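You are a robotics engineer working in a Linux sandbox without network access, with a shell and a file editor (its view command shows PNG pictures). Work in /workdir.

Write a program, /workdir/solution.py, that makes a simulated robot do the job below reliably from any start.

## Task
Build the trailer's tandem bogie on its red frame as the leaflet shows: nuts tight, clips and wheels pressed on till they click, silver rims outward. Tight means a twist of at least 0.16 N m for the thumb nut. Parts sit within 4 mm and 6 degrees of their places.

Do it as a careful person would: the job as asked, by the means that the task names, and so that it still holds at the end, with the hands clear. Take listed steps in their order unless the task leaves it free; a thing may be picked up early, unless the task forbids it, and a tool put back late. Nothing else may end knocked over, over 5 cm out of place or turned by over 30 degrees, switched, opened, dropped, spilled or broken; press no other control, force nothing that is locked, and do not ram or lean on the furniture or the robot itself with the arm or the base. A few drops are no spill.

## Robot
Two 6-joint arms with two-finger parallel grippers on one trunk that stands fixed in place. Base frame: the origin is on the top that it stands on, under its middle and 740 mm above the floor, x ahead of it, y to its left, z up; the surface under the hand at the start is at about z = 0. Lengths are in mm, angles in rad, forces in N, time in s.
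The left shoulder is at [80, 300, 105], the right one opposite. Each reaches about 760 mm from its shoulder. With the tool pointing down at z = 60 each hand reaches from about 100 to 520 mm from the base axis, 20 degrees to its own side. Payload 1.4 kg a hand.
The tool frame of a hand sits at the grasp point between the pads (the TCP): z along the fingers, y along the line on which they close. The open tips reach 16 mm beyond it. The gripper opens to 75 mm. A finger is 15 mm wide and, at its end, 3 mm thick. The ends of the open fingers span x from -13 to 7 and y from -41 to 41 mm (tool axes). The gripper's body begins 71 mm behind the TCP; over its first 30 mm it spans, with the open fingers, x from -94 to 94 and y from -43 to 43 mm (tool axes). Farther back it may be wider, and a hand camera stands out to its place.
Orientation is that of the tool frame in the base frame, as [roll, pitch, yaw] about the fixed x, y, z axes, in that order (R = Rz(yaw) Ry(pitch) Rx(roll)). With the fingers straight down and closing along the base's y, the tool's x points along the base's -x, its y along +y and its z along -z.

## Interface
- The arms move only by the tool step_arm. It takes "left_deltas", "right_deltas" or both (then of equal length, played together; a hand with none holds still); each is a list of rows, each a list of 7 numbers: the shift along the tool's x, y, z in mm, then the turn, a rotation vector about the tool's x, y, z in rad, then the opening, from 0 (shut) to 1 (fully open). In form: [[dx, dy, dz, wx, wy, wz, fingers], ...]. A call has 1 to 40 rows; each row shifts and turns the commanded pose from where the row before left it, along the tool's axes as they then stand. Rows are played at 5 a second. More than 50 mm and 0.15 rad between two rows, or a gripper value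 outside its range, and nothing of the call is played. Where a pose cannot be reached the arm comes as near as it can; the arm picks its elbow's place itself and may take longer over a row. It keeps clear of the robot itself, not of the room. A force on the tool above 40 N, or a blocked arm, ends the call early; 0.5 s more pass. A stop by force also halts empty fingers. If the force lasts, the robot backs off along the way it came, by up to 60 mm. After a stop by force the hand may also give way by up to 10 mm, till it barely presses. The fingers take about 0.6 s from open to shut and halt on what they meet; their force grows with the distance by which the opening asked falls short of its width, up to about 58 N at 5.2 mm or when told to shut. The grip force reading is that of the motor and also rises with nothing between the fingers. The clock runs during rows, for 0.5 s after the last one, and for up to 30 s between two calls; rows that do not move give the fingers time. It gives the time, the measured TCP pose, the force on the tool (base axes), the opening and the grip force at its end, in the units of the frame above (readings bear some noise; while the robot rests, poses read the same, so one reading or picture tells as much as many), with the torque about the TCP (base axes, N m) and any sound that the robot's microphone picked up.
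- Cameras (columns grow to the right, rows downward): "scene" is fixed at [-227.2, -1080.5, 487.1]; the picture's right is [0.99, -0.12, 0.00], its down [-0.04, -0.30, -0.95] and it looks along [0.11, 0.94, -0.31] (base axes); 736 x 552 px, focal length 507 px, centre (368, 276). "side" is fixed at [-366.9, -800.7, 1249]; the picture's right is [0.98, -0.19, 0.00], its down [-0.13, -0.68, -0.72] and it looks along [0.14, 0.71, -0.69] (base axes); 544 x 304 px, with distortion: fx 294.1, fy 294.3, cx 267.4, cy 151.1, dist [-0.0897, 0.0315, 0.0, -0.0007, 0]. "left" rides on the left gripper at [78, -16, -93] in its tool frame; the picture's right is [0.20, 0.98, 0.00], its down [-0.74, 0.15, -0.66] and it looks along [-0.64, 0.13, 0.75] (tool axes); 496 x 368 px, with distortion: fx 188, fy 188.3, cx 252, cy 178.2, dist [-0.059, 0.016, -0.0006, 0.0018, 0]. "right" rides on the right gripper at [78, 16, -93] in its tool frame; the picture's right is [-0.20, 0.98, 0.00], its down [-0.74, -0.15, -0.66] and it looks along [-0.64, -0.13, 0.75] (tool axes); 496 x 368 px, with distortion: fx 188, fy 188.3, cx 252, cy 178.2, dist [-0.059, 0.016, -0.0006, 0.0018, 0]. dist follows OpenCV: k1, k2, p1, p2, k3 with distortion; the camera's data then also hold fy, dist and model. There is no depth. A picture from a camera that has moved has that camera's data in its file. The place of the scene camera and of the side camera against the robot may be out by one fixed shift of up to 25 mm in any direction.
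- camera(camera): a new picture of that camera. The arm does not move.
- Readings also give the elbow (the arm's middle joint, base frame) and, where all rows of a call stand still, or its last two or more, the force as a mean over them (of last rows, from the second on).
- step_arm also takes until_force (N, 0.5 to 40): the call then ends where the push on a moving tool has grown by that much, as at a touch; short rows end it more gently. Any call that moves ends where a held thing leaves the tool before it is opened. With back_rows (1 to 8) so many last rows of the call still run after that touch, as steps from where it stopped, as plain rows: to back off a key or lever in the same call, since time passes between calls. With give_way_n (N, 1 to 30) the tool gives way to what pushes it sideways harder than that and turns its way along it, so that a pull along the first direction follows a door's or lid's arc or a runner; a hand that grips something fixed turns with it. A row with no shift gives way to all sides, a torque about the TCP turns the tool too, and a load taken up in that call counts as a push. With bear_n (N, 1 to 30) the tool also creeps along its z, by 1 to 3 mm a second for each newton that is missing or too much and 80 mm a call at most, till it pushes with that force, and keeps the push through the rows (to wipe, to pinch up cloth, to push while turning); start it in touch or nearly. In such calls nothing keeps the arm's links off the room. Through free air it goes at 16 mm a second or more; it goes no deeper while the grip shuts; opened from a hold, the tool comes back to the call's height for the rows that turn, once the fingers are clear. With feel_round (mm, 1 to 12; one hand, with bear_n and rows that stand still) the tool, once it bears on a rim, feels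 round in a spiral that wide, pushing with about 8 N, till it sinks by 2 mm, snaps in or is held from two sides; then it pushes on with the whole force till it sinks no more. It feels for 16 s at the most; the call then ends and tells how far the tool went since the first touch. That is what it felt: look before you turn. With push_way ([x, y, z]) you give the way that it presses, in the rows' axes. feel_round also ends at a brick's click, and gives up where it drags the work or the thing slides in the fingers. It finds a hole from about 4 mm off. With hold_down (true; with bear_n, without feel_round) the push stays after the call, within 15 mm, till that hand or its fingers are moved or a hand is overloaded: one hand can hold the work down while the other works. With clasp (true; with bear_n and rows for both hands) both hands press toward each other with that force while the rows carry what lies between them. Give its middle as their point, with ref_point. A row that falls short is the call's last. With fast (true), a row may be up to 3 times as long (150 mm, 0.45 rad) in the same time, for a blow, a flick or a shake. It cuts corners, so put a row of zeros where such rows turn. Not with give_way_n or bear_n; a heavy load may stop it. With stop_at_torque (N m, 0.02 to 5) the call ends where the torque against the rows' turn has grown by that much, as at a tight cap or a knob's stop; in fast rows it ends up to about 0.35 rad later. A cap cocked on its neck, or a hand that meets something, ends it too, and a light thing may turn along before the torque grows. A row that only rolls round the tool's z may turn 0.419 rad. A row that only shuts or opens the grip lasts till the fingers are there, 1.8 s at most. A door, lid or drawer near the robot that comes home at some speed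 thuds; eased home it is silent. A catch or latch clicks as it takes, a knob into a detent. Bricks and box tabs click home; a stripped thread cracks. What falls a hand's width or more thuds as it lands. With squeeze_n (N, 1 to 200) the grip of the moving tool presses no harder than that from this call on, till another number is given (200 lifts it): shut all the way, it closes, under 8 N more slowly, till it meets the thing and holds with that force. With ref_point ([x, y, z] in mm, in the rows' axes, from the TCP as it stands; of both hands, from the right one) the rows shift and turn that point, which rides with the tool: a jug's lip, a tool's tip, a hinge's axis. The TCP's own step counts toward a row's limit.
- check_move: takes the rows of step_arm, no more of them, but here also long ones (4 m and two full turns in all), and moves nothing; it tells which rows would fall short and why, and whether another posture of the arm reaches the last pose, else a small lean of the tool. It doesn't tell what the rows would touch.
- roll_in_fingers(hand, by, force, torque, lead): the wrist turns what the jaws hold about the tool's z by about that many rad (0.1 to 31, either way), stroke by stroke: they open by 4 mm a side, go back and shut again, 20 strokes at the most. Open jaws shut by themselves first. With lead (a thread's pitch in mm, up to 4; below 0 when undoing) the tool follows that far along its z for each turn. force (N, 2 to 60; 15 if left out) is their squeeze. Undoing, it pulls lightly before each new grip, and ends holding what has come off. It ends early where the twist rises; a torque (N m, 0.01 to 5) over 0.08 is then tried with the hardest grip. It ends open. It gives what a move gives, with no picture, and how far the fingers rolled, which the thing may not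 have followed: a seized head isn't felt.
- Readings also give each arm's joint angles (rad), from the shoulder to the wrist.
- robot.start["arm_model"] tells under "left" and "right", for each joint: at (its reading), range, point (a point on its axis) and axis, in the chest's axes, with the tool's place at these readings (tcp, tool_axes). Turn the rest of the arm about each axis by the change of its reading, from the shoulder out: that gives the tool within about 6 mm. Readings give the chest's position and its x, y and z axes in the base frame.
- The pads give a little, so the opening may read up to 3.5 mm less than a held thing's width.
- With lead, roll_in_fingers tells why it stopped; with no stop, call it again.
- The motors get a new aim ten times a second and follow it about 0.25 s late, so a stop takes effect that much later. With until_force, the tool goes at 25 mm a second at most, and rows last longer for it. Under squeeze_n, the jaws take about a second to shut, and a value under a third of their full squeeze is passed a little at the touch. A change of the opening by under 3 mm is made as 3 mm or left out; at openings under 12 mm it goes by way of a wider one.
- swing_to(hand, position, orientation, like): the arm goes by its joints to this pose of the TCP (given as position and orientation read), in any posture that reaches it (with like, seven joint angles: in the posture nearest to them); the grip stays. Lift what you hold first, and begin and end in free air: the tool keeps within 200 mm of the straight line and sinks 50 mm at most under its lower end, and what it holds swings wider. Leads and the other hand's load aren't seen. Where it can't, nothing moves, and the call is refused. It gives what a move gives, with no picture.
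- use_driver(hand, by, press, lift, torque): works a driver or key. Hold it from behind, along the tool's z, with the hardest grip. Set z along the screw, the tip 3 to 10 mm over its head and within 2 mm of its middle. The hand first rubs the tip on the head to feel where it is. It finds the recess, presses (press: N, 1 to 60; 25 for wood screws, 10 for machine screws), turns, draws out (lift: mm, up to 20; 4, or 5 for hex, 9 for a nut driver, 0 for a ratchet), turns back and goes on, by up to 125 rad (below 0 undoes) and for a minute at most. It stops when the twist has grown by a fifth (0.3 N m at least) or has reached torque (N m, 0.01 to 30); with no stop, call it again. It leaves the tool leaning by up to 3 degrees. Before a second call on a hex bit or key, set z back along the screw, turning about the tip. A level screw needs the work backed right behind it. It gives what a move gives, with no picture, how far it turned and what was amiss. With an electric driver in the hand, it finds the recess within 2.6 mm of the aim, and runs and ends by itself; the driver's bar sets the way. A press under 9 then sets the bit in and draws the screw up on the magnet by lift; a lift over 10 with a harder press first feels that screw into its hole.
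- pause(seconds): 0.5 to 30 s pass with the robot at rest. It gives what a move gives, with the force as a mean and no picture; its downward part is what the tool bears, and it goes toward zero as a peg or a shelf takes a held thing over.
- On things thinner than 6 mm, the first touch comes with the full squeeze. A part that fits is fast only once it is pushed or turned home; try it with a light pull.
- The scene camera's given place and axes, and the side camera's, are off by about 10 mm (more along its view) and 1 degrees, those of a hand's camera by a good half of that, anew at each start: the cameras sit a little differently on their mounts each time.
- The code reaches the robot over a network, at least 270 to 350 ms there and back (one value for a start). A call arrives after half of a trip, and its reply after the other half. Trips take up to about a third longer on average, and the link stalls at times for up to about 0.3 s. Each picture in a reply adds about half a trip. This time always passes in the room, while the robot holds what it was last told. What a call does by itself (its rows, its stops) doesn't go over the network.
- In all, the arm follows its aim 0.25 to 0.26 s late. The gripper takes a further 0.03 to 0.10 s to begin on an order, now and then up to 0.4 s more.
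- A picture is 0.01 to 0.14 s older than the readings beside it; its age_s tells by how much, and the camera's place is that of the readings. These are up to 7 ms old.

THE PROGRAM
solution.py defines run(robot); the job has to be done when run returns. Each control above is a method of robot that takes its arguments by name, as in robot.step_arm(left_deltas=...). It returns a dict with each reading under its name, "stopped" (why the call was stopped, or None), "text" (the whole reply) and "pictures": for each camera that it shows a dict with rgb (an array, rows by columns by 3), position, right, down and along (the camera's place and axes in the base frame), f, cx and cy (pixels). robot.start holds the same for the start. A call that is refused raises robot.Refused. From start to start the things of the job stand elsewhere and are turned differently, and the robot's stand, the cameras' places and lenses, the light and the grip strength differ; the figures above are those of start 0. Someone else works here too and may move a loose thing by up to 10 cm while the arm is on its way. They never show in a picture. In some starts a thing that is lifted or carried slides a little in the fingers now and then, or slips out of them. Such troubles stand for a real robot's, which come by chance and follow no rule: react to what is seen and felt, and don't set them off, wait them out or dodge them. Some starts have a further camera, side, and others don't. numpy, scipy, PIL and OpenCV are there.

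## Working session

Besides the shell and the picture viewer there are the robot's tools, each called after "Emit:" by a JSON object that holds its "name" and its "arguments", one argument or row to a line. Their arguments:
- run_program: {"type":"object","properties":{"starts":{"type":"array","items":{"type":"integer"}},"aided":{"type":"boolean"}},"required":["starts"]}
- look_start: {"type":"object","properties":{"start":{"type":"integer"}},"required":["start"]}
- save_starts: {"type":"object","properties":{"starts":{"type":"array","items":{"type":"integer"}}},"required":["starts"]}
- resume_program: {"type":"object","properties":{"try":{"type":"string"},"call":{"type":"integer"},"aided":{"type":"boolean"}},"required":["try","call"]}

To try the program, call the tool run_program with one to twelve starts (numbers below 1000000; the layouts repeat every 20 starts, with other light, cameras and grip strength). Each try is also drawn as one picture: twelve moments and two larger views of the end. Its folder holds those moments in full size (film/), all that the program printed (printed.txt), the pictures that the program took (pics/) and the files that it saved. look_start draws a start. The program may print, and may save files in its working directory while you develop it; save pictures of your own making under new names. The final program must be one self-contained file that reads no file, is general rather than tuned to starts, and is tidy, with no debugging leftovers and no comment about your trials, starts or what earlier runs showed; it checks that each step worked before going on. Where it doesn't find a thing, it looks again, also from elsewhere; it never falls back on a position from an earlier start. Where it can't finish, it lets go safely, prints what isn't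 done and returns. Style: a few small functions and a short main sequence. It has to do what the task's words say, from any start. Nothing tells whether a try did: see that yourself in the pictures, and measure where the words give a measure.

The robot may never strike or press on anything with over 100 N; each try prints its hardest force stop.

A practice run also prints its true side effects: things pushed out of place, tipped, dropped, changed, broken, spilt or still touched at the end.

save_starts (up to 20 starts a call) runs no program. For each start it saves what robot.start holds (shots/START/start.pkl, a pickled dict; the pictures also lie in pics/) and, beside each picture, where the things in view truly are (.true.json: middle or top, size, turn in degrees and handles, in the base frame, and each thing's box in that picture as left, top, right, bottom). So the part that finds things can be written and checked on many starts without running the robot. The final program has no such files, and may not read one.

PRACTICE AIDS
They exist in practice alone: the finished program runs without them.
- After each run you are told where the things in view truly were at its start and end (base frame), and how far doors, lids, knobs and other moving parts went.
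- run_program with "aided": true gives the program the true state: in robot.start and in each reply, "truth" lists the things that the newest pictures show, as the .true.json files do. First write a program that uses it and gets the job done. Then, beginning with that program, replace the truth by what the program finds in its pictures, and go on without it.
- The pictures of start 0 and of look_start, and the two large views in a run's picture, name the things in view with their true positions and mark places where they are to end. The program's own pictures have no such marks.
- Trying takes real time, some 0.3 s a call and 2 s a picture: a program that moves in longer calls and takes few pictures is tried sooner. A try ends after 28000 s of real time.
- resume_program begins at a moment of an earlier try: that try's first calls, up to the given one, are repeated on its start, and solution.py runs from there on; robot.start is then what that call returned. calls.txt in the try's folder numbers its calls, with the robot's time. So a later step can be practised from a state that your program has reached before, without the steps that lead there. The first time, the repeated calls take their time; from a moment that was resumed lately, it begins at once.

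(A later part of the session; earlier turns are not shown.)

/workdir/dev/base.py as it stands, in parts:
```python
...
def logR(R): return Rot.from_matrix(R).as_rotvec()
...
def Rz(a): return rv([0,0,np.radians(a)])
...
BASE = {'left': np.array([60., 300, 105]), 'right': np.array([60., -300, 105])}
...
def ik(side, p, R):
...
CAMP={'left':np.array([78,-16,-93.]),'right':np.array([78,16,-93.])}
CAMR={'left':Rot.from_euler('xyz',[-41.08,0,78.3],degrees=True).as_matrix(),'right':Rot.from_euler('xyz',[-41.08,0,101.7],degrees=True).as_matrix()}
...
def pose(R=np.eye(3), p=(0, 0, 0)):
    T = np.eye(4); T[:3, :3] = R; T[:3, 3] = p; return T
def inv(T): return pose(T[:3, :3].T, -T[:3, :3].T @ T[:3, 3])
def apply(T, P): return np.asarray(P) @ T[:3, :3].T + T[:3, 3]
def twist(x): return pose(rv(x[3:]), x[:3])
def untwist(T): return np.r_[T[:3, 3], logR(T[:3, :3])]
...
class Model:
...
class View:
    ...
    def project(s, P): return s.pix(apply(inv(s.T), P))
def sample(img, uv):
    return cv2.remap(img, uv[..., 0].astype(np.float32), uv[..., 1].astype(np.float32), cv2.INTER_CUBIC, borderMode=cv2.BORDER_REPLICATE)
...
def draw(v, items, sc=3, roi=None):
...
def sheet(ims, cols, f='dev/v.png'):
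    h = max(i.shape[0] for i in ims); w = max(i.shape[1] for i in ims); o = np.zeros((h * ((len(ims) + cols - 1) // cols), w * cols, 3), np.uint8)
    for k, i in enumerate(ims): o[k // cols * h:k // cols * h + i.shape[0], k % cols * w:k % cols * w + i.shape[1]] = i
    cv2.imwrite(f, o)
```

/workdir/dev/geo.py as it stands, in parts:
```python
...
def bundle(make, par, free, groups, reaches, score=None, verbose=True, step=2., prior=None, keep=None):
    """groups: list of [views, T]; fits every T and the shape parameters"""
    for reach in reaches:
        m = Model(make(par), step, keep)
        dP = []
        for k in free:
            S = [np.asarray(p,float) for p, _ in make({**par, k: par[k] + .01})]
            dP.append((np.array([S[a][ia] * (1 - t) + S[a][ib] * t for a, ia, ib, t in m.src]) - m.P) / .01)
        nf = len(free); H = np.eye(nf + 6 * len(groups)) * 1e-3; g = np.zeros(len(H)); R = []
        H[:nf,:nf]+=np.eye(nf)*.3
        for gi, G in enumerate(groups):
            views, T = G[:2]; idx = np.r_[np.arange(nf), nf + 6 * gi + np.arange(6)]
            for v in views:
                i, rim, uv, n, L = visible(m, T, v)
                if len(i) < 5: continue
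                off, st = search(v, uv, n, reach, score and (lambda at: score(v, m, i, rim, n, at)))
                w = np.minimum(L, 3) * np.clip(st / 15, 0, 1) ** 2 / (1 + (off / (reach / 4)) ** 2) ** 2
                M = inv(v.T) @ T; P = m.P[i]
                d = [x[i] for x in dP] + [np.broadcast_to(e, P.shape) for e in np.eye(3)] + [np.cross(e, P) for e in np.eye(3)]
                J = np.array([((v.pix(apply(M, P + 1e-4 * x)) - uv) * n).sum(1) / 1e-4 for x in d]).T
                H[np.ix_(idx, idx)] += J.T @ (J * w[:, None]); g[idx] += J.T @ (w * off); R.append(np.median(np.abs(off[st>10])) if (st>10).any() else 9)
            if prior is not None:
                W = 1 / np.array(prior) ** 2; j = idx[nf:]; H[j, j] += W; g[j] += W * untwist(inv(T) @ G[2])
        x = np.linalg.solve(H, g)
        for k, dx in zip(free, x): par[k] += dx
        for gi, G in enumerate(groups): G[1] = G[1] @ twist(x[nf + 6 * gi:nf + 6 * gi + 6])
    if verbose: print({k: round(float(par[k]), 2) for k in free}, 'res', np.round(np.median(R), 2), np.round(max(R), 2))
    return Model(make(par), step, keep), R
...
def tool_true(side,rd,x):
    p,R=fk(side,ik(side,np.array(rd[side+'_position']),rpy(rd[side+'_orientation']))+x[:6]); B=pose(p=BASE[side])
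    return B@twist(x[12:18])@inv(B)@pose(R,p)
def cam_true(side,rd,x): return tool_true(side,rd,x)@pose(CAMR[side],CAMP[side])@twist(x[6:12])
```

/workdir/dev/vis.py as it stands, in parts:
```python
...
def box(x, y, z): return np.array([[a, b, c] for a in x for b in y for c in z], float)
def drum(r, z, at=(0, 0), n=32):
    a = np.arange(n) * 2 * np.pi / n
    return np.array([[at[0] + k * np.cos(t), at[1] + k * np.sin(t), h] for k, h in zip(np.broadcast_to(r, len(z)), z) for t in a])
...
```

Emit:
{"name": "run_program", "arguments": {
  "starts": [0]
}}

```text
start 0: the program ran to its end; ended at 345 s after 119 calls; force stops 0; side effects: none; picture: runs/005_start0/film.png
truly, at the start (base frame, mm): bogie frame middle [296.0, -6.0, 35.0], turned -89.0 degrees; leaf spring middle [484.0, 436.0, 11.0], turned 146.0 degrees; clamp washer middle [536.0, 302.0, 4.0], turned 71.0 degrees; leaf spring middle [263.0, 142.0, 11.0], turned 58.0 degrees; clamp washer middle [412.0, 546.0, 4.0], turned 48.0 degrees; axle middle [236.0, -311.0, 16.0], turned -2.0 degrees; axle middle [444.0, -175.0, 23.0], turned -95.0 degrees; thumb nut middle [477.0, 40.0, 6.0], turned -29.0 degrees; thumb nut middle [482.0, -54.0, 6.0], turned 23.0 degrees; trailer wheel middle [243.0, 324.0, 50.0], turned -96.0 degrees; trailer wheel middle [259.0, -117.0, 50.0], turned -105.0 degrees; trailer wheel middle [237.0, 267.0, 50.0], turned -96.0 degrees; trailer wheel middle [244.0, -173.0, 50.0], turned -105.0 degrees; axle clip middle [316.0, 315.0, 7.0], turned -34.0 degrees; axle clip middle [223.0, 420.0, 7.0], turned -148.0 degrees; axle clip middle [598.0, 330.0, 7.0], turned 138.0 degrees
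truly, at the end (base frame, mm): bogie frame middle [296.0, -6.0, 35.0], turned -89.0 degrees; leaf spring middle [484.0, 436.0, 11.0], turned 146.0 degrees; leaf spring middle [263.0, 142.0, 11.0], turned 58.0 degrees; clamp washer middle [412.0, 546.0, 4.0], turned 48.0 degrees; axle middle [236.0, -311.0, 16.0], turned -2.0 degrees; axle middle [444.0, -175.0, 23.0], turned -95.0 degrees; thumb nut middle [477.0, 40.0, 6.0], turned -29.0 degrees; thumb nut middle [482.0, -54.0, 6.0], turned 23.0 degrees; trailer wheel middle [243.0, 324.0, 50.0], turned -96.0 degrees; trailer wheel middle [259.0, -117.0, 50.0], turned -105.0 degrees; trailer wheel middle [237.0, 267.0, 50.0], turned -96.0 degrees; trailer wheel middle [244.0, -173.0, 50.0], turned -105.0 degrees; axle clip middle [316.0, 315.0, 7.0], turned -34.0 degrees; axle clip middle [223.0, 420.0, 7.0], turned -148.0 degrees; wheel cradle middle [240.0, 295.0, 11.0], turned -96.0 degrees; model fire extinguisher middle [240.0, -385.0, 22.0], turned -90.0 degrees
hand 7
hand 7
spring 7
!! None ["right hand out of reach, approached as far as the arm can: row 17 (row 17: the arm would meet the robot's body; short by 3.0 mm and 0.035 rad)"]
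axle 5
!! None ['right hand out of reach, approached as far as the arm can: row 17 (row 17: joint 4 at its end (1 is at the shoulder); short by 23.0 mm and 0.052 rad)']
!! None ['right hand out of reach, approached as far as the arm can: row 4 (row 4: joint 4 at its end (1 is at the shoulder); short by 16.0 mm and 0.017 rad)']
nut 4
!! None ['right hand out of reach, approached as far as the arm can: row 4 (row 4: joint 4 at its end (1 is at the shoulder); short by 32.0 mm and 0.052 rad)']
!! None ['right hand out of reach, approached as far as the arm can: row 18 (row 18: joint 4 at its end (1 is at the shoulder); short by 16.0 mm and 0.035 rad)']
!! None ['right hand out of reach, approached as far as the arm can: row 4 (row 4: joint 4, 6 at its end (1 is at the shoulder); short by 7.0 mm and 0.105 rad)']
!! None ['right hand out of reach, approached as far as the arm can: row 6 (row 6: joint 4 at its end (1 is at the shoulder); short by 19.0 mm and 0.105 rad)']
!! None ['right hand out of reach, approached as far as the arm can: row 1 (row 1: joint 4 at its end (1 is at the shoulder); short by 6.0 mm and 0.07 rad)']
!! None ['right hand out of reach, approached as far as the arm can: row 1 (row 1: joint 4 at its end (1 is at the shoulder); short by 12.0 mm and 0.052 rad)']
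wheel 7
!! None ['right hand out of reach, approached as far as the arm can: row 1 (row 1: joint 4 at its end (1 is at the shoulder); short by 17.0 mm and 0.0 rad)']
!! None ['right hand out of reach, approached as far as the arm can: row 1 (row 1: joint 4 at its end (1 is at the shoulder); short by 11.0 mm and 0.087 rad)']
!! None ['right hand out of reach, approached as far as the arm can: row 7 (row 7: joint 4 at its end (1 is at the shoulder); short by 18.0 mm and 0.087 rad)']
clip 0
washer 4
spring2 5
```

```bash
cd /workdir; cat > dev/t.py <<'E'
from geo import *
LOG=pickle.load(open('runs/005_start0/log.pkl','rb')); X=pickle.load(open('dev/X0.pkl','rb'))
P=[l for l in LOG if l[0]=='pic']
ims=[]
for l in P[:14]:
    v=View(l[3],cam_true('right',l[4],X['right'])); T=tool_true('left',l[4],X['left'])
    im=(255*(v.rgb/255)**.6).astype(np.uint8)[:,:,::-1].copy()
    c=v.project(apply(T,[-20,0,-40]))
    for a,col in zip(np.eye(3),((0,0,255),(0,255,0),(255,0,0))):
        cv2.line(im,tuple(v.project(T[:3,3]).astype(int)),tuple(v.project(apply(T,a*16)).astype(int)),col,1)
    ims.append(cv2.resize(cv2.getRectSubPix(im,(220,180),tuple(c)),None,fx=2,fy=2,interpolation=cv2.INTER_CUBIC)[::-1,::-1])
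sheet([ims[k] for k in (0,1,2,3,4,5,7,8,9,10,11,12)],4)
E
python3 dev/t.py
```

```text
(no output)
```

View /workdir/dev/v.png

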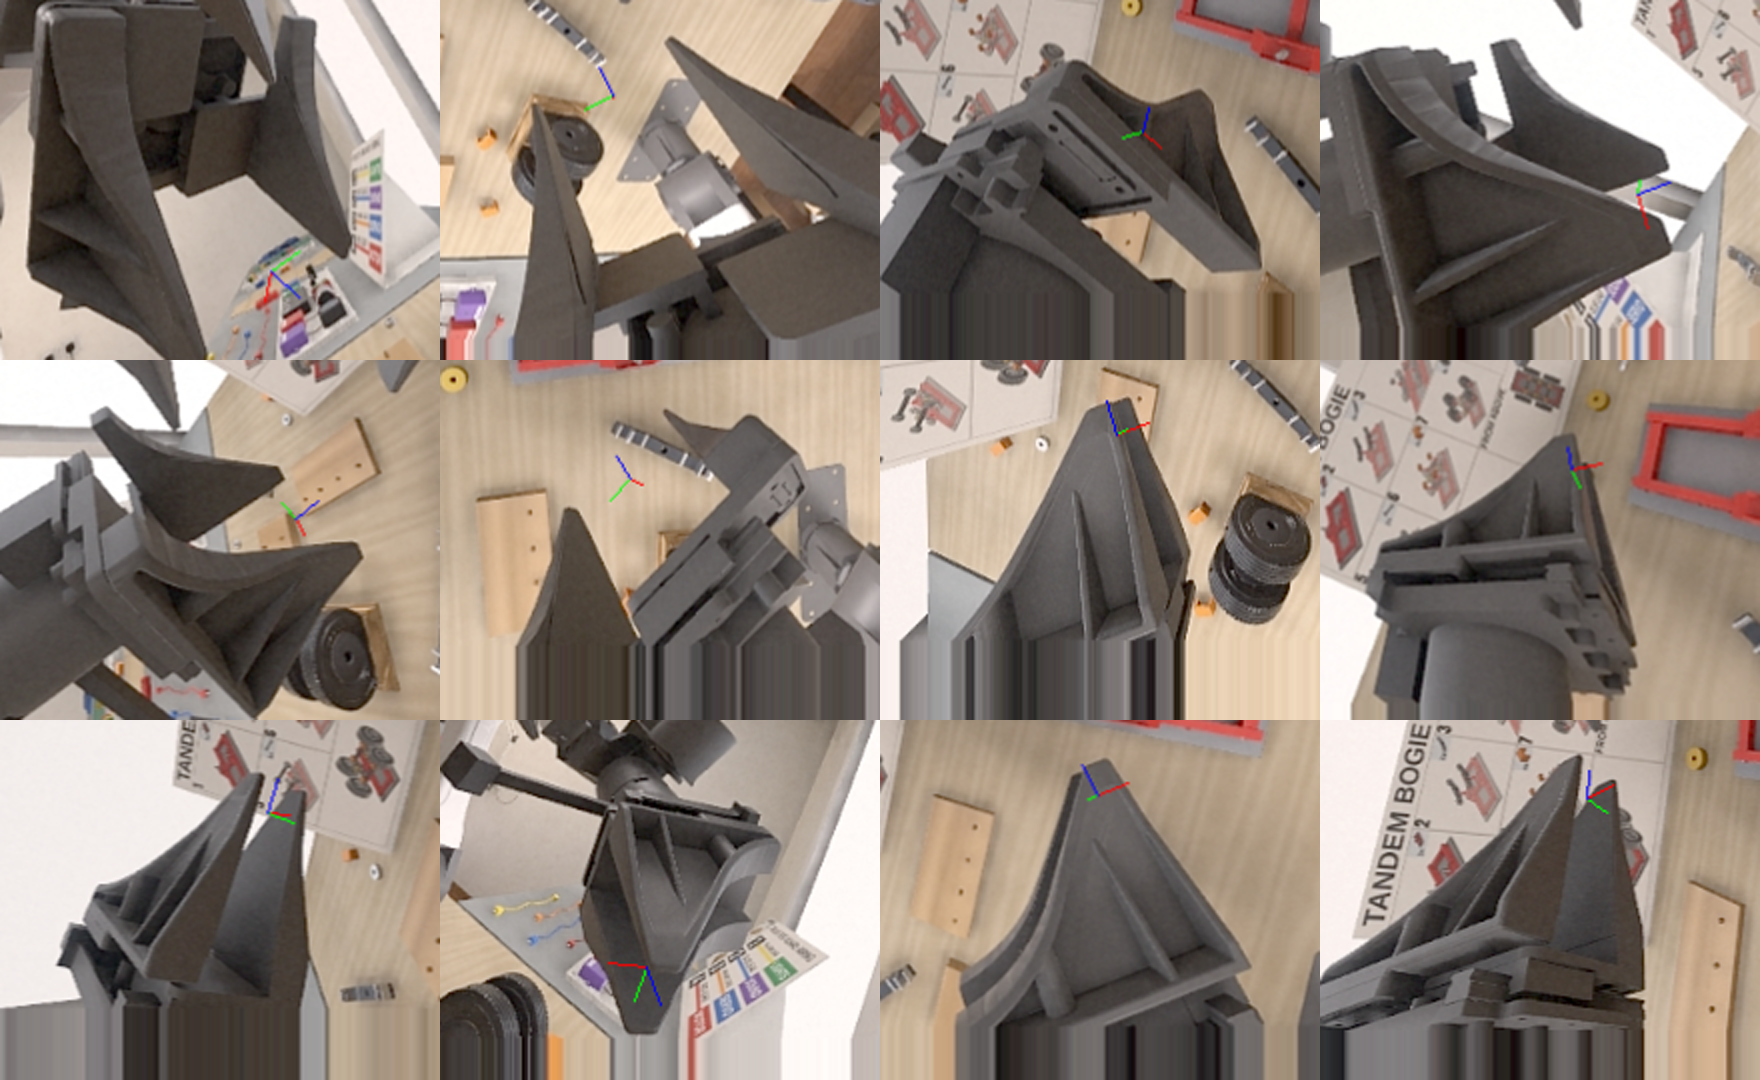

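```bash
cd /workdir; cat >> dev/geo.py <<'E'
def rectify(v,T,o,a,b,ra,rb,sc=4,grid=10,gam=.6):
    A,B=np.meshgrid(np.arange(ra[0],ra[1],1/sc),np.arange(rb[1],rb[0],-1/sc))
    P=np.array(o,float)+A[...,None]*np.array(a)+B[...,None]*np.array(b)
    im=np.clip(sample(v.rgb,v.project(apply(T,P))),0,255); im=(255*(im/255)**gam).astype(np.uint8)[:,:,::-1].copy()
    for x in range(int(np.ceil(ra[0]/grid))*grid,ra[1],grid):
        u=int((x-ra[0])*sc); cv2.putText(im,str(x),(u-8,10),0,.33,(0,0,255),1) if x%(2*grid)==0 else 0
        for y in range(int(np.ceil(rb[0]/grid))*grid,rb[1],grid):
            w=int((rb[1]-y)*sc); cv2.circle(im,(u,w),2 if x==0 or y==0 else 1,(0,255,0),-1); cv2.putText(im,str(y),(0,w+4),0,.33,(0,0,255),1) if y%(2*grid)==0 else 0
    return im
E
cat > dev/t.py <<'E'
from geo import *
LOG=pickle.load(open('runs/005_start0/log.pkl','rb')); X=pickle.load(open('dev/X0.pkl','rb'))
P=[l for l in LOG if l[0]=='pic']
ims=[]
def VT(k):
    l=P[k]; v=View(l[3],cam_true('right',l[4],X['right'])); T=tool_true('left',l[4],X['left']); print(k,apply(inv(T),v.T[:3,3]),l[4]['left_opening']); return v,T,l[4]['left_opening']
for k in range(14): VT(k)
for k in (11,3,7):
    v,T,g=VT(k); s=np.sign(apply(inv(T),v.T[:3,3])[1])
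    ims.append(rectify(v,T,[0,s*g/2,0],[1,0,0],[0,0,1],(-110,30),(-110,30)))
for k,x in ((1,5),(9,5),(12,5)):
    v,T,g=VT(k); ims.append(rectify(v,T,[x,0,0],[0,1,0],[0,0,1],(-70,70),(-110,30)))
sheet(ims,3)
E
python3 dev/t.py | head -14
```

```text
0 [-131.68 -101.89   80.07] 75.0
1 [-209.02   13.4    -8.83] 75.0
2 [-138.11 -139.03 -130.53] 75.0
3 [ -69.33 -179.91   39.15] 75.0
4 [-168.1  -148.54  -28.99] 75.0
5 [-204.96  -47.02  -94.29] 75.0
6 [-211.89  -68.8   -10.55] 75.0
7 [  61.05 -180.08    9.43] 22.4
8 [  31.74 -179.2  -153.25] 22.4
9 [ 153.44 -105.18  -20.5 ] 22.4
10 [  73.38 -108.98  116.93] 22.4
11 [ -66.01 -194.9    -0.21] 22.4
12 [ 108.36 -115.87 -103.97] 22.4
13 [ -60.17 -160.08   92.91] 22.4
```

View /workdir/dev/v.png

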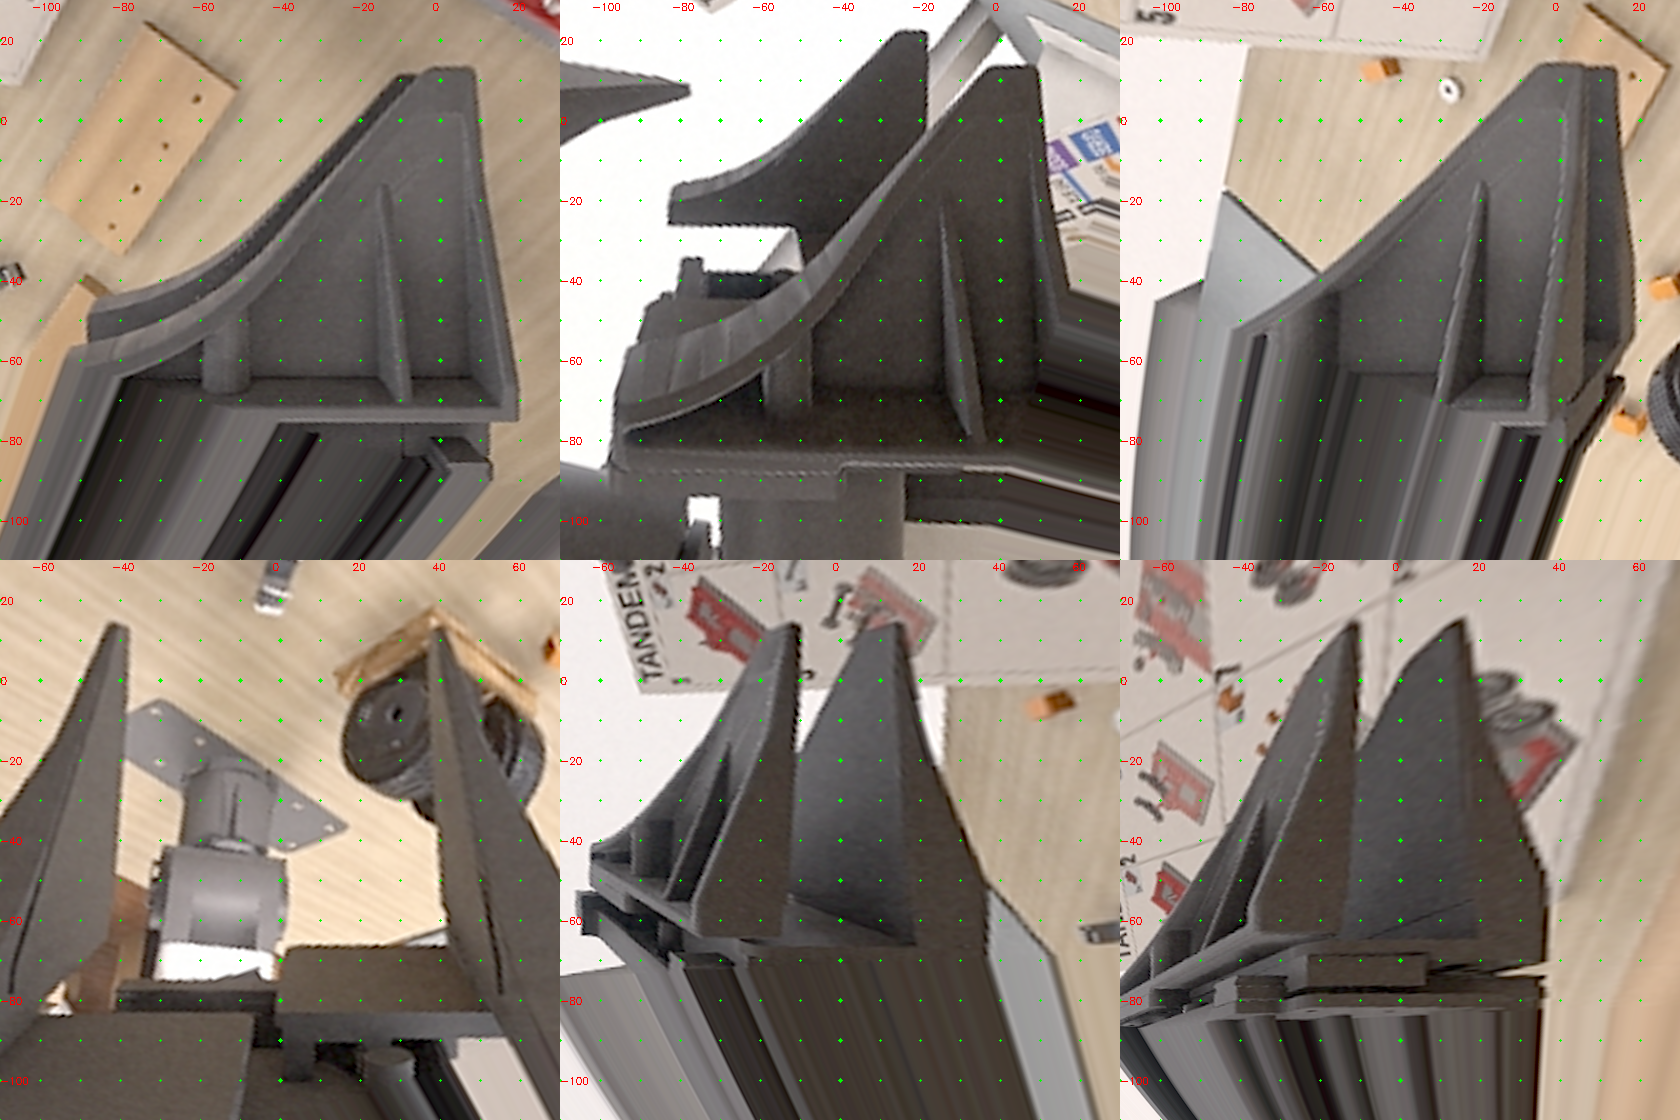

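```bash
cd /workdir; python3 - <<'E'
s=open('dev/geo.py').read()
s=s.replace('''        m = Model(make(par), step, keep)
        dP = []
        for k in free:
            S = [np.asarray(p,float) for p, _ in make({**par, k: par[k] + .01})]
            dP.append((np.array([S[a][ia] * (1 - t) + S[a][ib] * t for a, ia, ib, t in m.src]) - m.P) / .01)
''','''        cache = {}
        def get(arg):
            if arg not in cache:
                if arg is not None: par['arg'] = arg
                m = Model(make(par), step, keep); dP = []
                for k in free:
                    S = [np.asarray(p,float) for p, _ in make({**par, k: par[k] + .01})]
                    dP.append((np.array([S[a][ia] * (1 - t) + S[a][ib] * t for a, ia, ib, t in m.src]) - m.P) / .01)
                cache[arg] = m, dP
            return cache[arg]
''').replace('''            for v in views:
''','''            for v in views:
                m, dP = get(getattr(v, 'arg', None))
''')
s+='''
def fingers(p):
    g=p['arg']/2; S=[]
    ring=lambda z,xf,xb,yi,yo,yb: [[xf,yi,z],[xf,yo,z],[xb,yi,z],[xb,yb,z]]
    a=ring(16,p['f0'],p['b0'],p['i0'],p['o0'],p['o0']); b=ring(p['z1'],p['f1'],p['b1'],p['i1'],p['o1'],p['o1']); c=ring(p['z2'],p['f2'],p['b2'],p['i2'],p['o2'],p['o2'])
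    for s in (-1,1):
        S+=[((np.array(x,float)+[0,g,0])*[1,s,1],'dark') for x in (a+b,b+c)]
    return S
def darkscore(v,m,i,rim,n,at):
    L=np.log(v.rgb.mean(2)+5); a,b=sample(L,at-2*n[:,None]),sample(L,at+2*n[:,None])
    return np.clip((b-a)/.4,0,1)*rim[:,None]*np.clip((np.log(130)-a)/.3,0,1)
'''
open('dev/geo.py','w').write(s)
E
cat > dev/t.py <<'E'
from geo import *
X=pickle.load(open('dev/X0.pkl','rb'))
par=dict(f0=6,b0=-4,i0=0,o0=3,z1=-15,f1=7,b1=-27,i1=0,o1=9,z2=-56,f2=8,b2=-60,i2=2.5,o2=24)
G=[]
LOG=pickle.load(open('runs/004_start0/log.pkl','rb'))
for side in BASE:
    vs=[]
    for l in LOG:
        if l[0]=='pic' and l[1]==side and l[2]=='finger':
            v=View(l[3],pose(CAMR[side],CAMP[side])@twist(X[side][6:12])); v.arg=l[4][side+'_opening']; vs.append(v)
    G.append([vs,np.eye(4),np.eye(4)])
LOG=pickle.load(open('runs/005_start0/log.pkl','rb'))
P=[l for l in LOG if l[0]=='pic']
for k in (1,3,4,7,9,11,12,10):
    l=P[k]; v=View(l[3],inv(tool_true('left',l[4],X['left']))@cam_true('right',l[4],X['right'])); v.arg=l[4]['left_opening']; G.append([[v],pose(p=[1.5,0,-2.5]),pose(p=[1.5,0,-2.5])])
keep=lambda P:(P[:,2]>-50)&(P[:,0]>-38)&(np.abs(P[:,2]-par['z1'])>.01)
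pr=[5,5,5,.01,.01,.01]
bundle(fingers,par,[],G,[10,8,6,5,4],darkscore,keep=keep,prior=pr)
bundle(fingers,par,[k for k in par if k not in('arg','z2')],G,[5,4,4,3,3,3,2,2,2],darkscore,keep=keep,prior=pr)
for g in G: print(untwist(g[1])*[1,1,1,57,57,57])
ims=[]
for g,k in ((0,0),(0,3),(1,0),(1,3),(3,0),(7,0)):
    v=G[g][0][k]; par['arg']=v.arg; ims.append(draw(v,[(Model(fingers(par),2,keep),G[g][1])],3,(200,130)))
sheet(ims,3)
pickle.dump(par,open('dev/fin.pkl','wb'))
E
python3 dev/t.py
```

```text
{} res 0.47 1.6
{'f0': 7.04, 'b0': -4.39, 'i0': -0.0, 'o0': 2.8, 'z1': -10.93, 'f1': 7.15, 'b1': -28.51, 'i1': 0.79, 'o1': 7.49, 'f2': 6.99, 'b2': -67.93, 'i2': 3.75, 'o2': 26.48} res 0.11 1.67
[-0.69 -0.42 -2.28 -0.   -0.27 -0.47]
[-1.09 -0.2  -2.84 -0.01  0.05 -0.12]
[-1.01 -0.33 -3.13 -0.43  0.06 -0.43]
[ 2.67  2.44 -2.68 -0.08  0.31 -0.44]
[ 1.54  0.54 -2.32 -0.19  0.35 -0.57]
[ 0.65 -1.24 -1.61 -0.18  0.16 -0.18]
[ 0.42  0.13 -2.22 -0.13 -0.1  -0.51]
[ 1.94  2.87 -2.75 -0.1  -0.02 -0.24]
[ 0.59 -0.98 -3.56  0.07  0.02 -0.44]
[ 0.78 -0.37 -1.62 -0.05 -0.44  0.05]
```

View /workdir/dev/v.png

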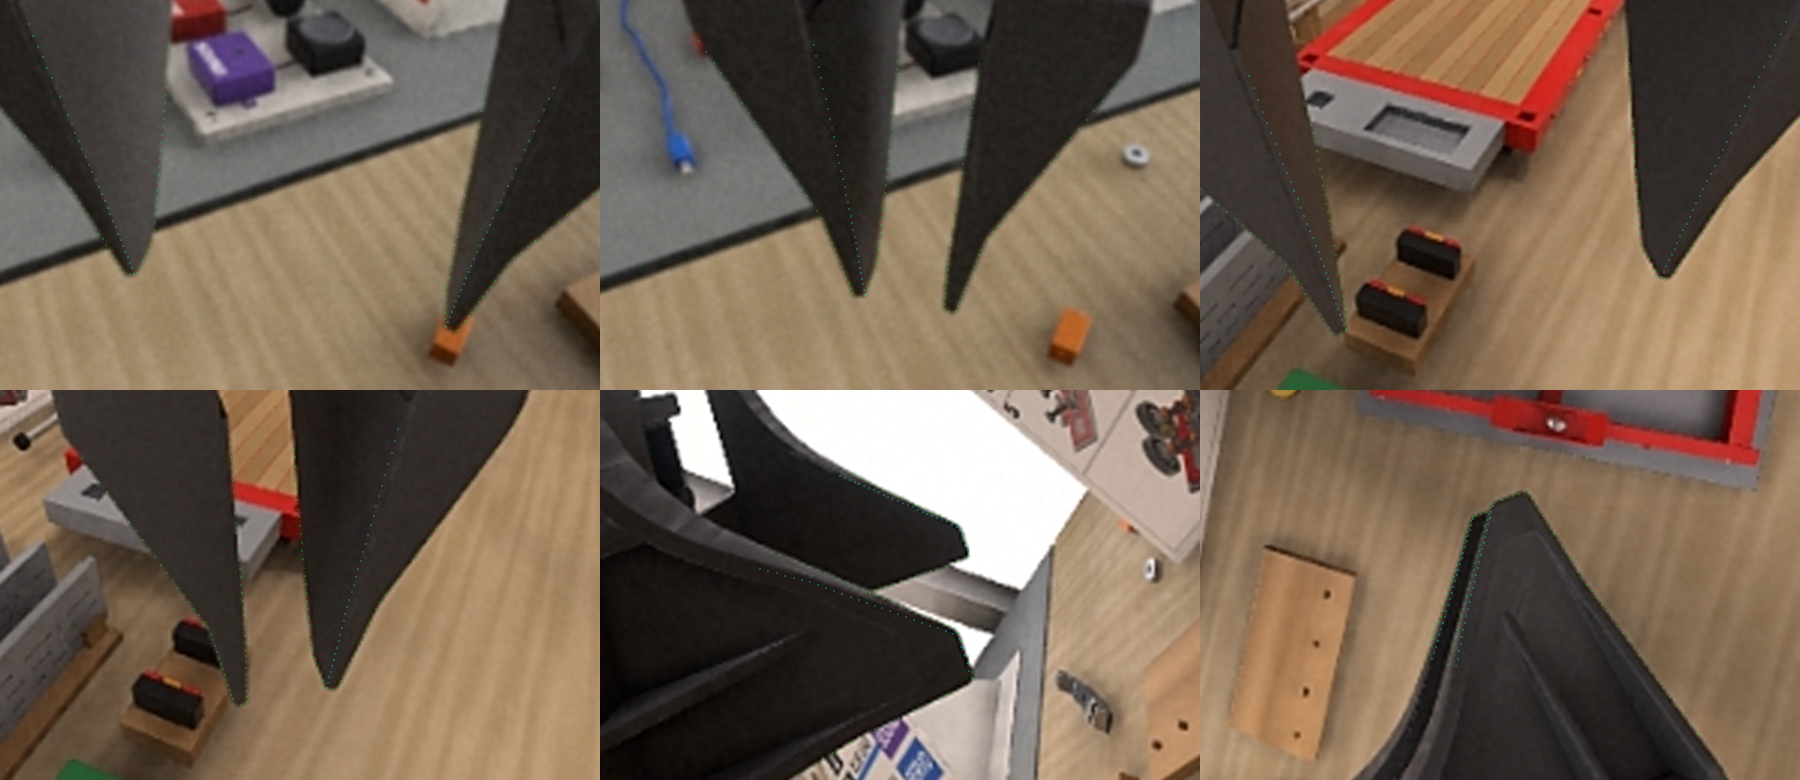

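```bash
cd /workdir; cat > dev/t.py <<'E'
from geo import *
par=pickle.load(open('dev/fin.pkl','rb')); par['arg']=75
keep=lambda P:(P[:,2]>-50)&(P[:,0]>-38)
out=[]
for s in range(20):
    d=pickle.load(open(f'shots/{s}/start.pkl','rb'))
    for side in BASE:
        v=View(d['pictures'][side],pose(CAMR[side],CAMP[side])); G=[[[v],np.eye(4),np.eye(4)]]
        m,R=bundle(fingers,par,[],G,[30,25,20,15,10,8,6,4,3,2],darkscore,keep=keep,prior=[5,5,5,.005,.005,.005],verbose=False)
        C=inv(G[0][1])@v.T; out.append(np.r_[C[:3,3]-CAMP[side],np.degrees(logR(C[:3,:3]@CAMR[side].T)),R[0]])
out=np.array(out); ok=out[:,6]<.3; print(ok.sum(),out[ok].mean(0),out[ok].std(0),np.abs(out[ok]).max(0))
X=pickle.load(open('dev/X0.pkl','rb'))
LOG=pickle.load(open('runs/005_start0/log.pkl','rb'))
C=dict(spring=[263,142,11],axle=[236,-311,16],nut=[477,40,6],wheel=[252,-145,50],washer=[412,546,4],spring2=[484,436,11])
ims={}
for l in LOG:
    if l[0]=='pic' and l[2] in C:
        v=View(l[3],cam_true(l[1],l[4],X[l[1]])); c=v.project(np.array(C[l[2]],float))
        w,sc=((50,4) if l[2] in('nut','washer') else (200,2.5))
        ims.setdefault(l[2],[]).append(cv2.resize(cv2.getRectSubPix((255*(v.rgb/255)**.7).astype(np.uint8)[:,:,::-1].copy(),(w,int(w*.8)),tuple(c)),None,fx=sc,fy=sc,interpolation=cv2.INTER_CUBIC)[::-1,::-1])
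print({k:len(v) for k,v in ims.items()})
sheet(ims['spring'][:6]+ims['spring2'][:3],3)
sheet(ims['axle'][:3]+ims['wheel'][:5]+[np.vstack([np.hstack(ims['nut'][:2]),np.hstack(ims['washer'][:2])])],3,'dev/v2.png')
E
python3 dev/t.py
```

```text
39 [ 2.07  0.59 -1.64 -0.01  0.07  0.03  0.11] [4.51 3.79 5.   0.29 0.2  0.13 0.02] [13.01  9.82 13.16  0.63  0.42  0.25  0.19]
{'spring': 7, 'axle': 5, 'nut': 4, 'wheel': 7, 'washer': 4, 'spring2': 5}
```

View /workdir/dev/v.png

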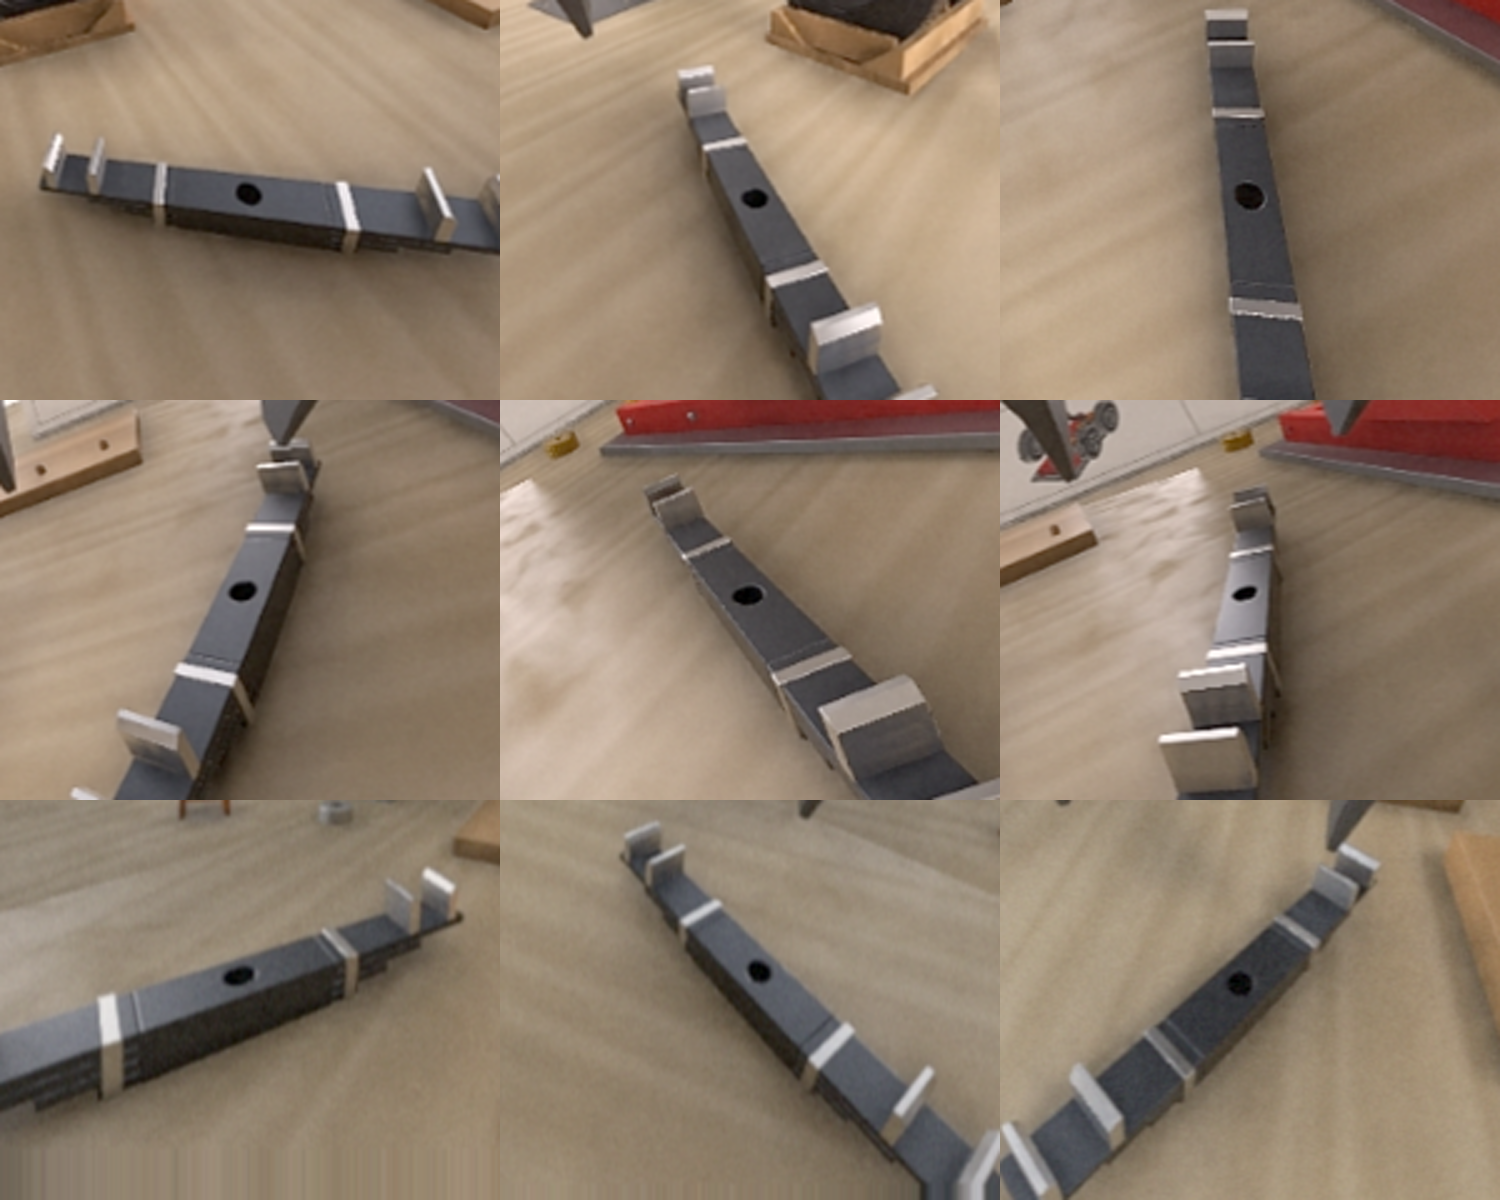

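View /workdir/dev/v2.png

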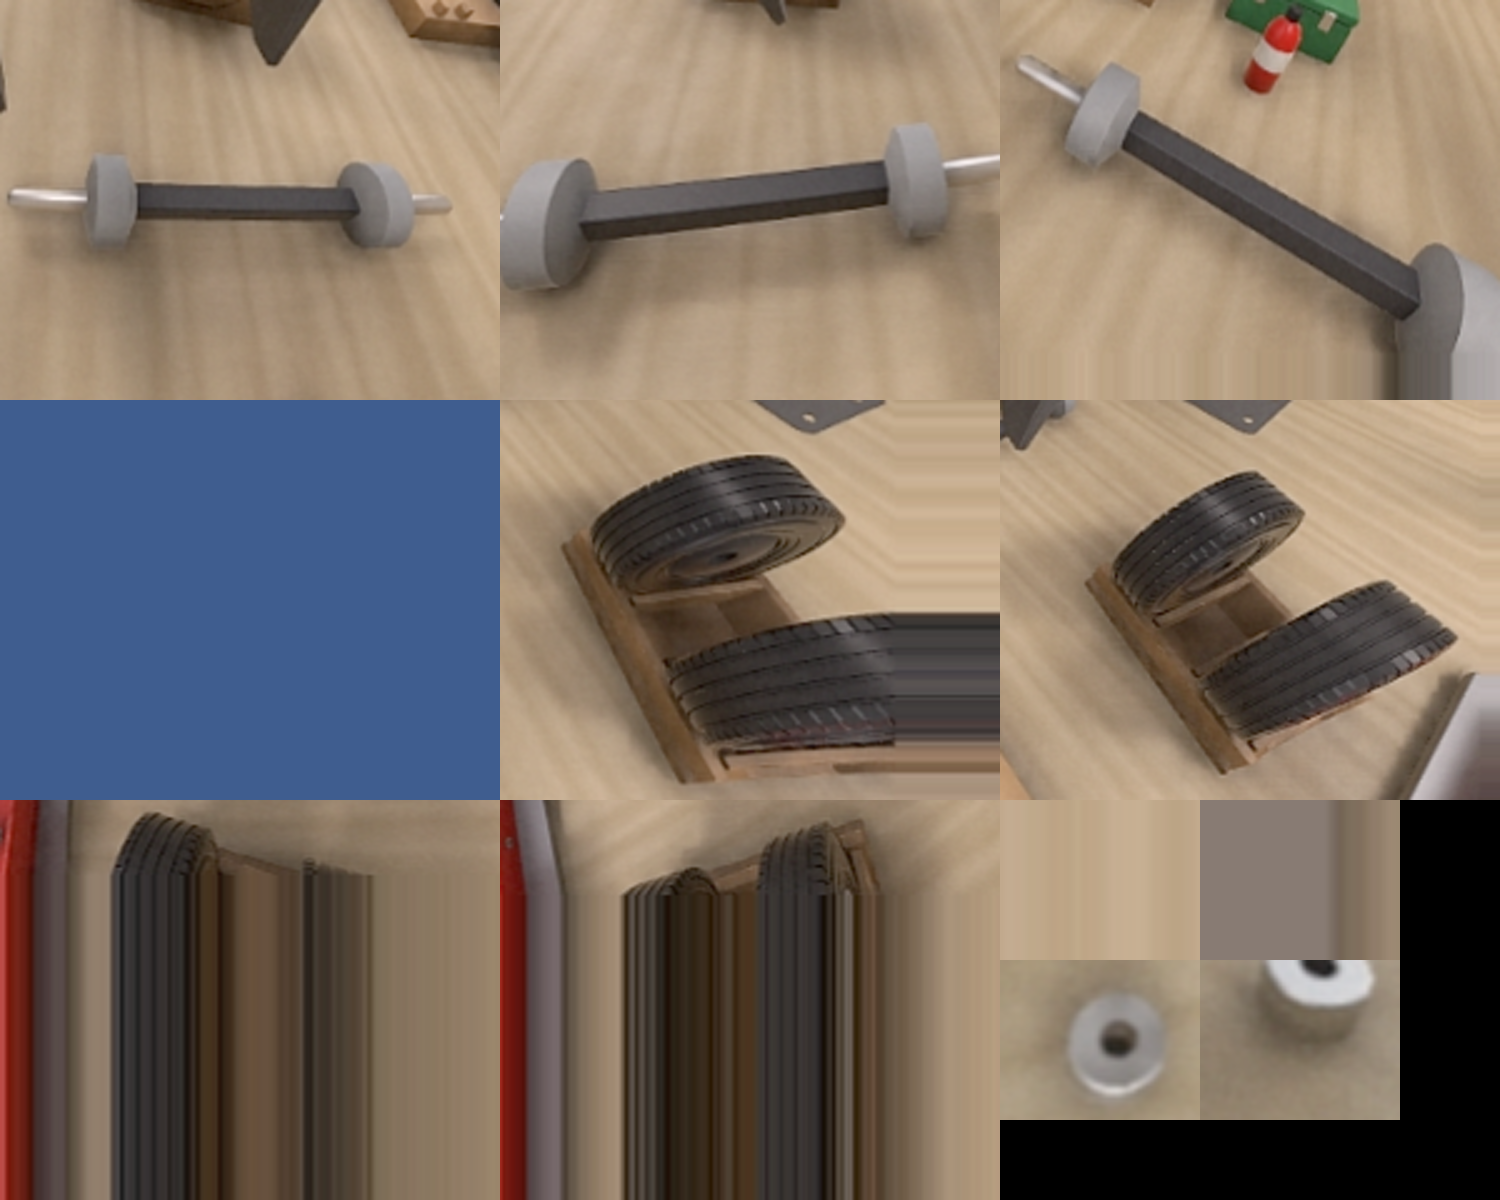

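```bash
cd /workdir
cat >> dev/geo.py <<'E'
def spring(p):
    w=p['w']; S=[]; n=p.get('n',5); h=p['h']
    for k in range(n):
        S.append((box((-w,w),(-p[f'l{k}'],p[f'l{k}']),(h*k/n,h*(k+1)/n)),'dark'))
    for s in (-1,1):
        S.append((box((-w-.3,w+.3),(s*p['b0'],s*p['b1']),(-.0,h+.3)),'steel'))
        for e in (-1,1):
            y=lambda d:s*p['fy']+e*d
            S.append((np.r_[box((-p['fw'],p['fw']),(y(p['fi']),y(p['fo'])),(h,p['fc'])),box((-p['fw'],p['fw']),(y(p['ft']),y(p['fo'])),(p['fh'],))],'steel'))
    S.append((drum(p['r'],(h-.1,h+.05),n=16),'hole'))
    return S
def axle(p):
    X=lambda P:P[:,[2,0,1]]
    S=[(box((-p['d0'],p['d0']),(-p['b'],p['b']),(-p['b'],p['b'])),'dark')]
    for s in (-1,1):
        S+=[(X(drum(p['R'],(s*p['d0'],s*p['d1']))),'grey'),(X(drum(p['r'],(s*p['d1'],s*p['e']),n=16)),'steel')]
    return S
E
cat > dev/t.py <<'E'
from geo import *
X=pickle.load(open('dev/X0.pkl','rb'))
LOG=pickle.load(open('runs/005_start0/log.pkl','rb'))
V=lambda tag:[View(l[3],cam_true(l[1],l[4],X[l[1]])) for l in LOG if l[0]=='pic' and l[2]==tag]
par=dict(w=7,h=12,n=5,l0=30,l1=39,l2=47,l3=55,l4=64,b0=27,b1=30,fy=54,fi=5.5,fo=8,ft=7,fw=6.5,fc=20,fh=22.5,r=3.7)
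G=[[[v],T,T] for vs,T in ((V('spring'),pose(Rz(58),[263,142,0])),(V('spring2'),pose(Rz(146),[484,436,0]))) for v in vs]
sc=lambda v,m,i,rim,n,at:np.where((np.array(m.paints)[m.own[i]]=='dark')[:,None],darkscore(v,m,i,rim,n,at),.3)
pr=[3,3,3,.01,.01,.01]
bundle(spring,par,[],G,[20,15,12,8,6,4],sc,prior=pr,step=1.5)
m,R=bundle(spring,par,[k for k in par if k not in('n','l4')],G,[4,4,3,3,3,2,2,2,2],None,prior=pr,step=1.5); print(np.round(R,2))
ims=[]
for k in (0,7,8,11):
    v,T=G[k][0][0],G[k][1]; e=apply(inv(T),v.T[:3,3]); print(e)
    ims.append(rectify(v,T,[7*np.sign(e[0]),0,0],[0,1,0],[0,0,1],(-70,70),(-5,28),6,5))
ims+=[draw(G[k][0][0],[(m,G[k][1])],5,(168,40)) for k in (0,7)]
sheet(ims,2)
par=dict(b=5,d0=46,d1=60,R=16,r=3,e=84)
G=[[[v],T,T] for v in V('axle')[:3] for T in [pose(Rz(-2),[236,-311,16])]]
bundle(axle,par,[],G,[12,8,6,4],None,prior=pr,step=1.5)
m,R=bundle(axle,par,[k for k in par if k!='R'],G,[4,4,3,3,3,2,2,2,2],None,prior=pr,step=1.5); print(R)
sheet([draw(g[0][0],[(m,g[1])],3,(260,110)) for g in G[:2]],2,'dev/v2.png')
E
python3 dev/t.py
```

```text
{} res 0.65 1.09
{'w': 6.83, 'h': 11.99, 'l0': 27.82, 'l1': 36.65, 'l2': 45.82, 'l3': 53.41, 'b0': 26.86, 'b1': 27.41, 'fy': 52.41, 'fi': 5.75, 'fo': 8.31, 'ft': 7.03, 'fw': 6.9, 'fc': 19.98, 'fh': 22.36, 'r': 3.61} res 0.29 0.67
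[0.23 0.21 0.28 0.25 0.35 0.29 0.24 0.54 0.67 0.36 0.54 0.27]
[-93.41  12.07 148.63]
[103.68 -29.61  91.84]
[ 70.74  50.07 127.98]
[-37.83  -7.27 152.64]
{} res 0.47 0.53
{'b': 4.69, 'd0': 45.49, 'd1': 58.36, 'r': 3.0, 'e': 84.65} res 0.18 0.22
[np.float64(0.21513292007148266), np.float64(0.1810900904238224), np.float64(0.18490450084209442)]
```

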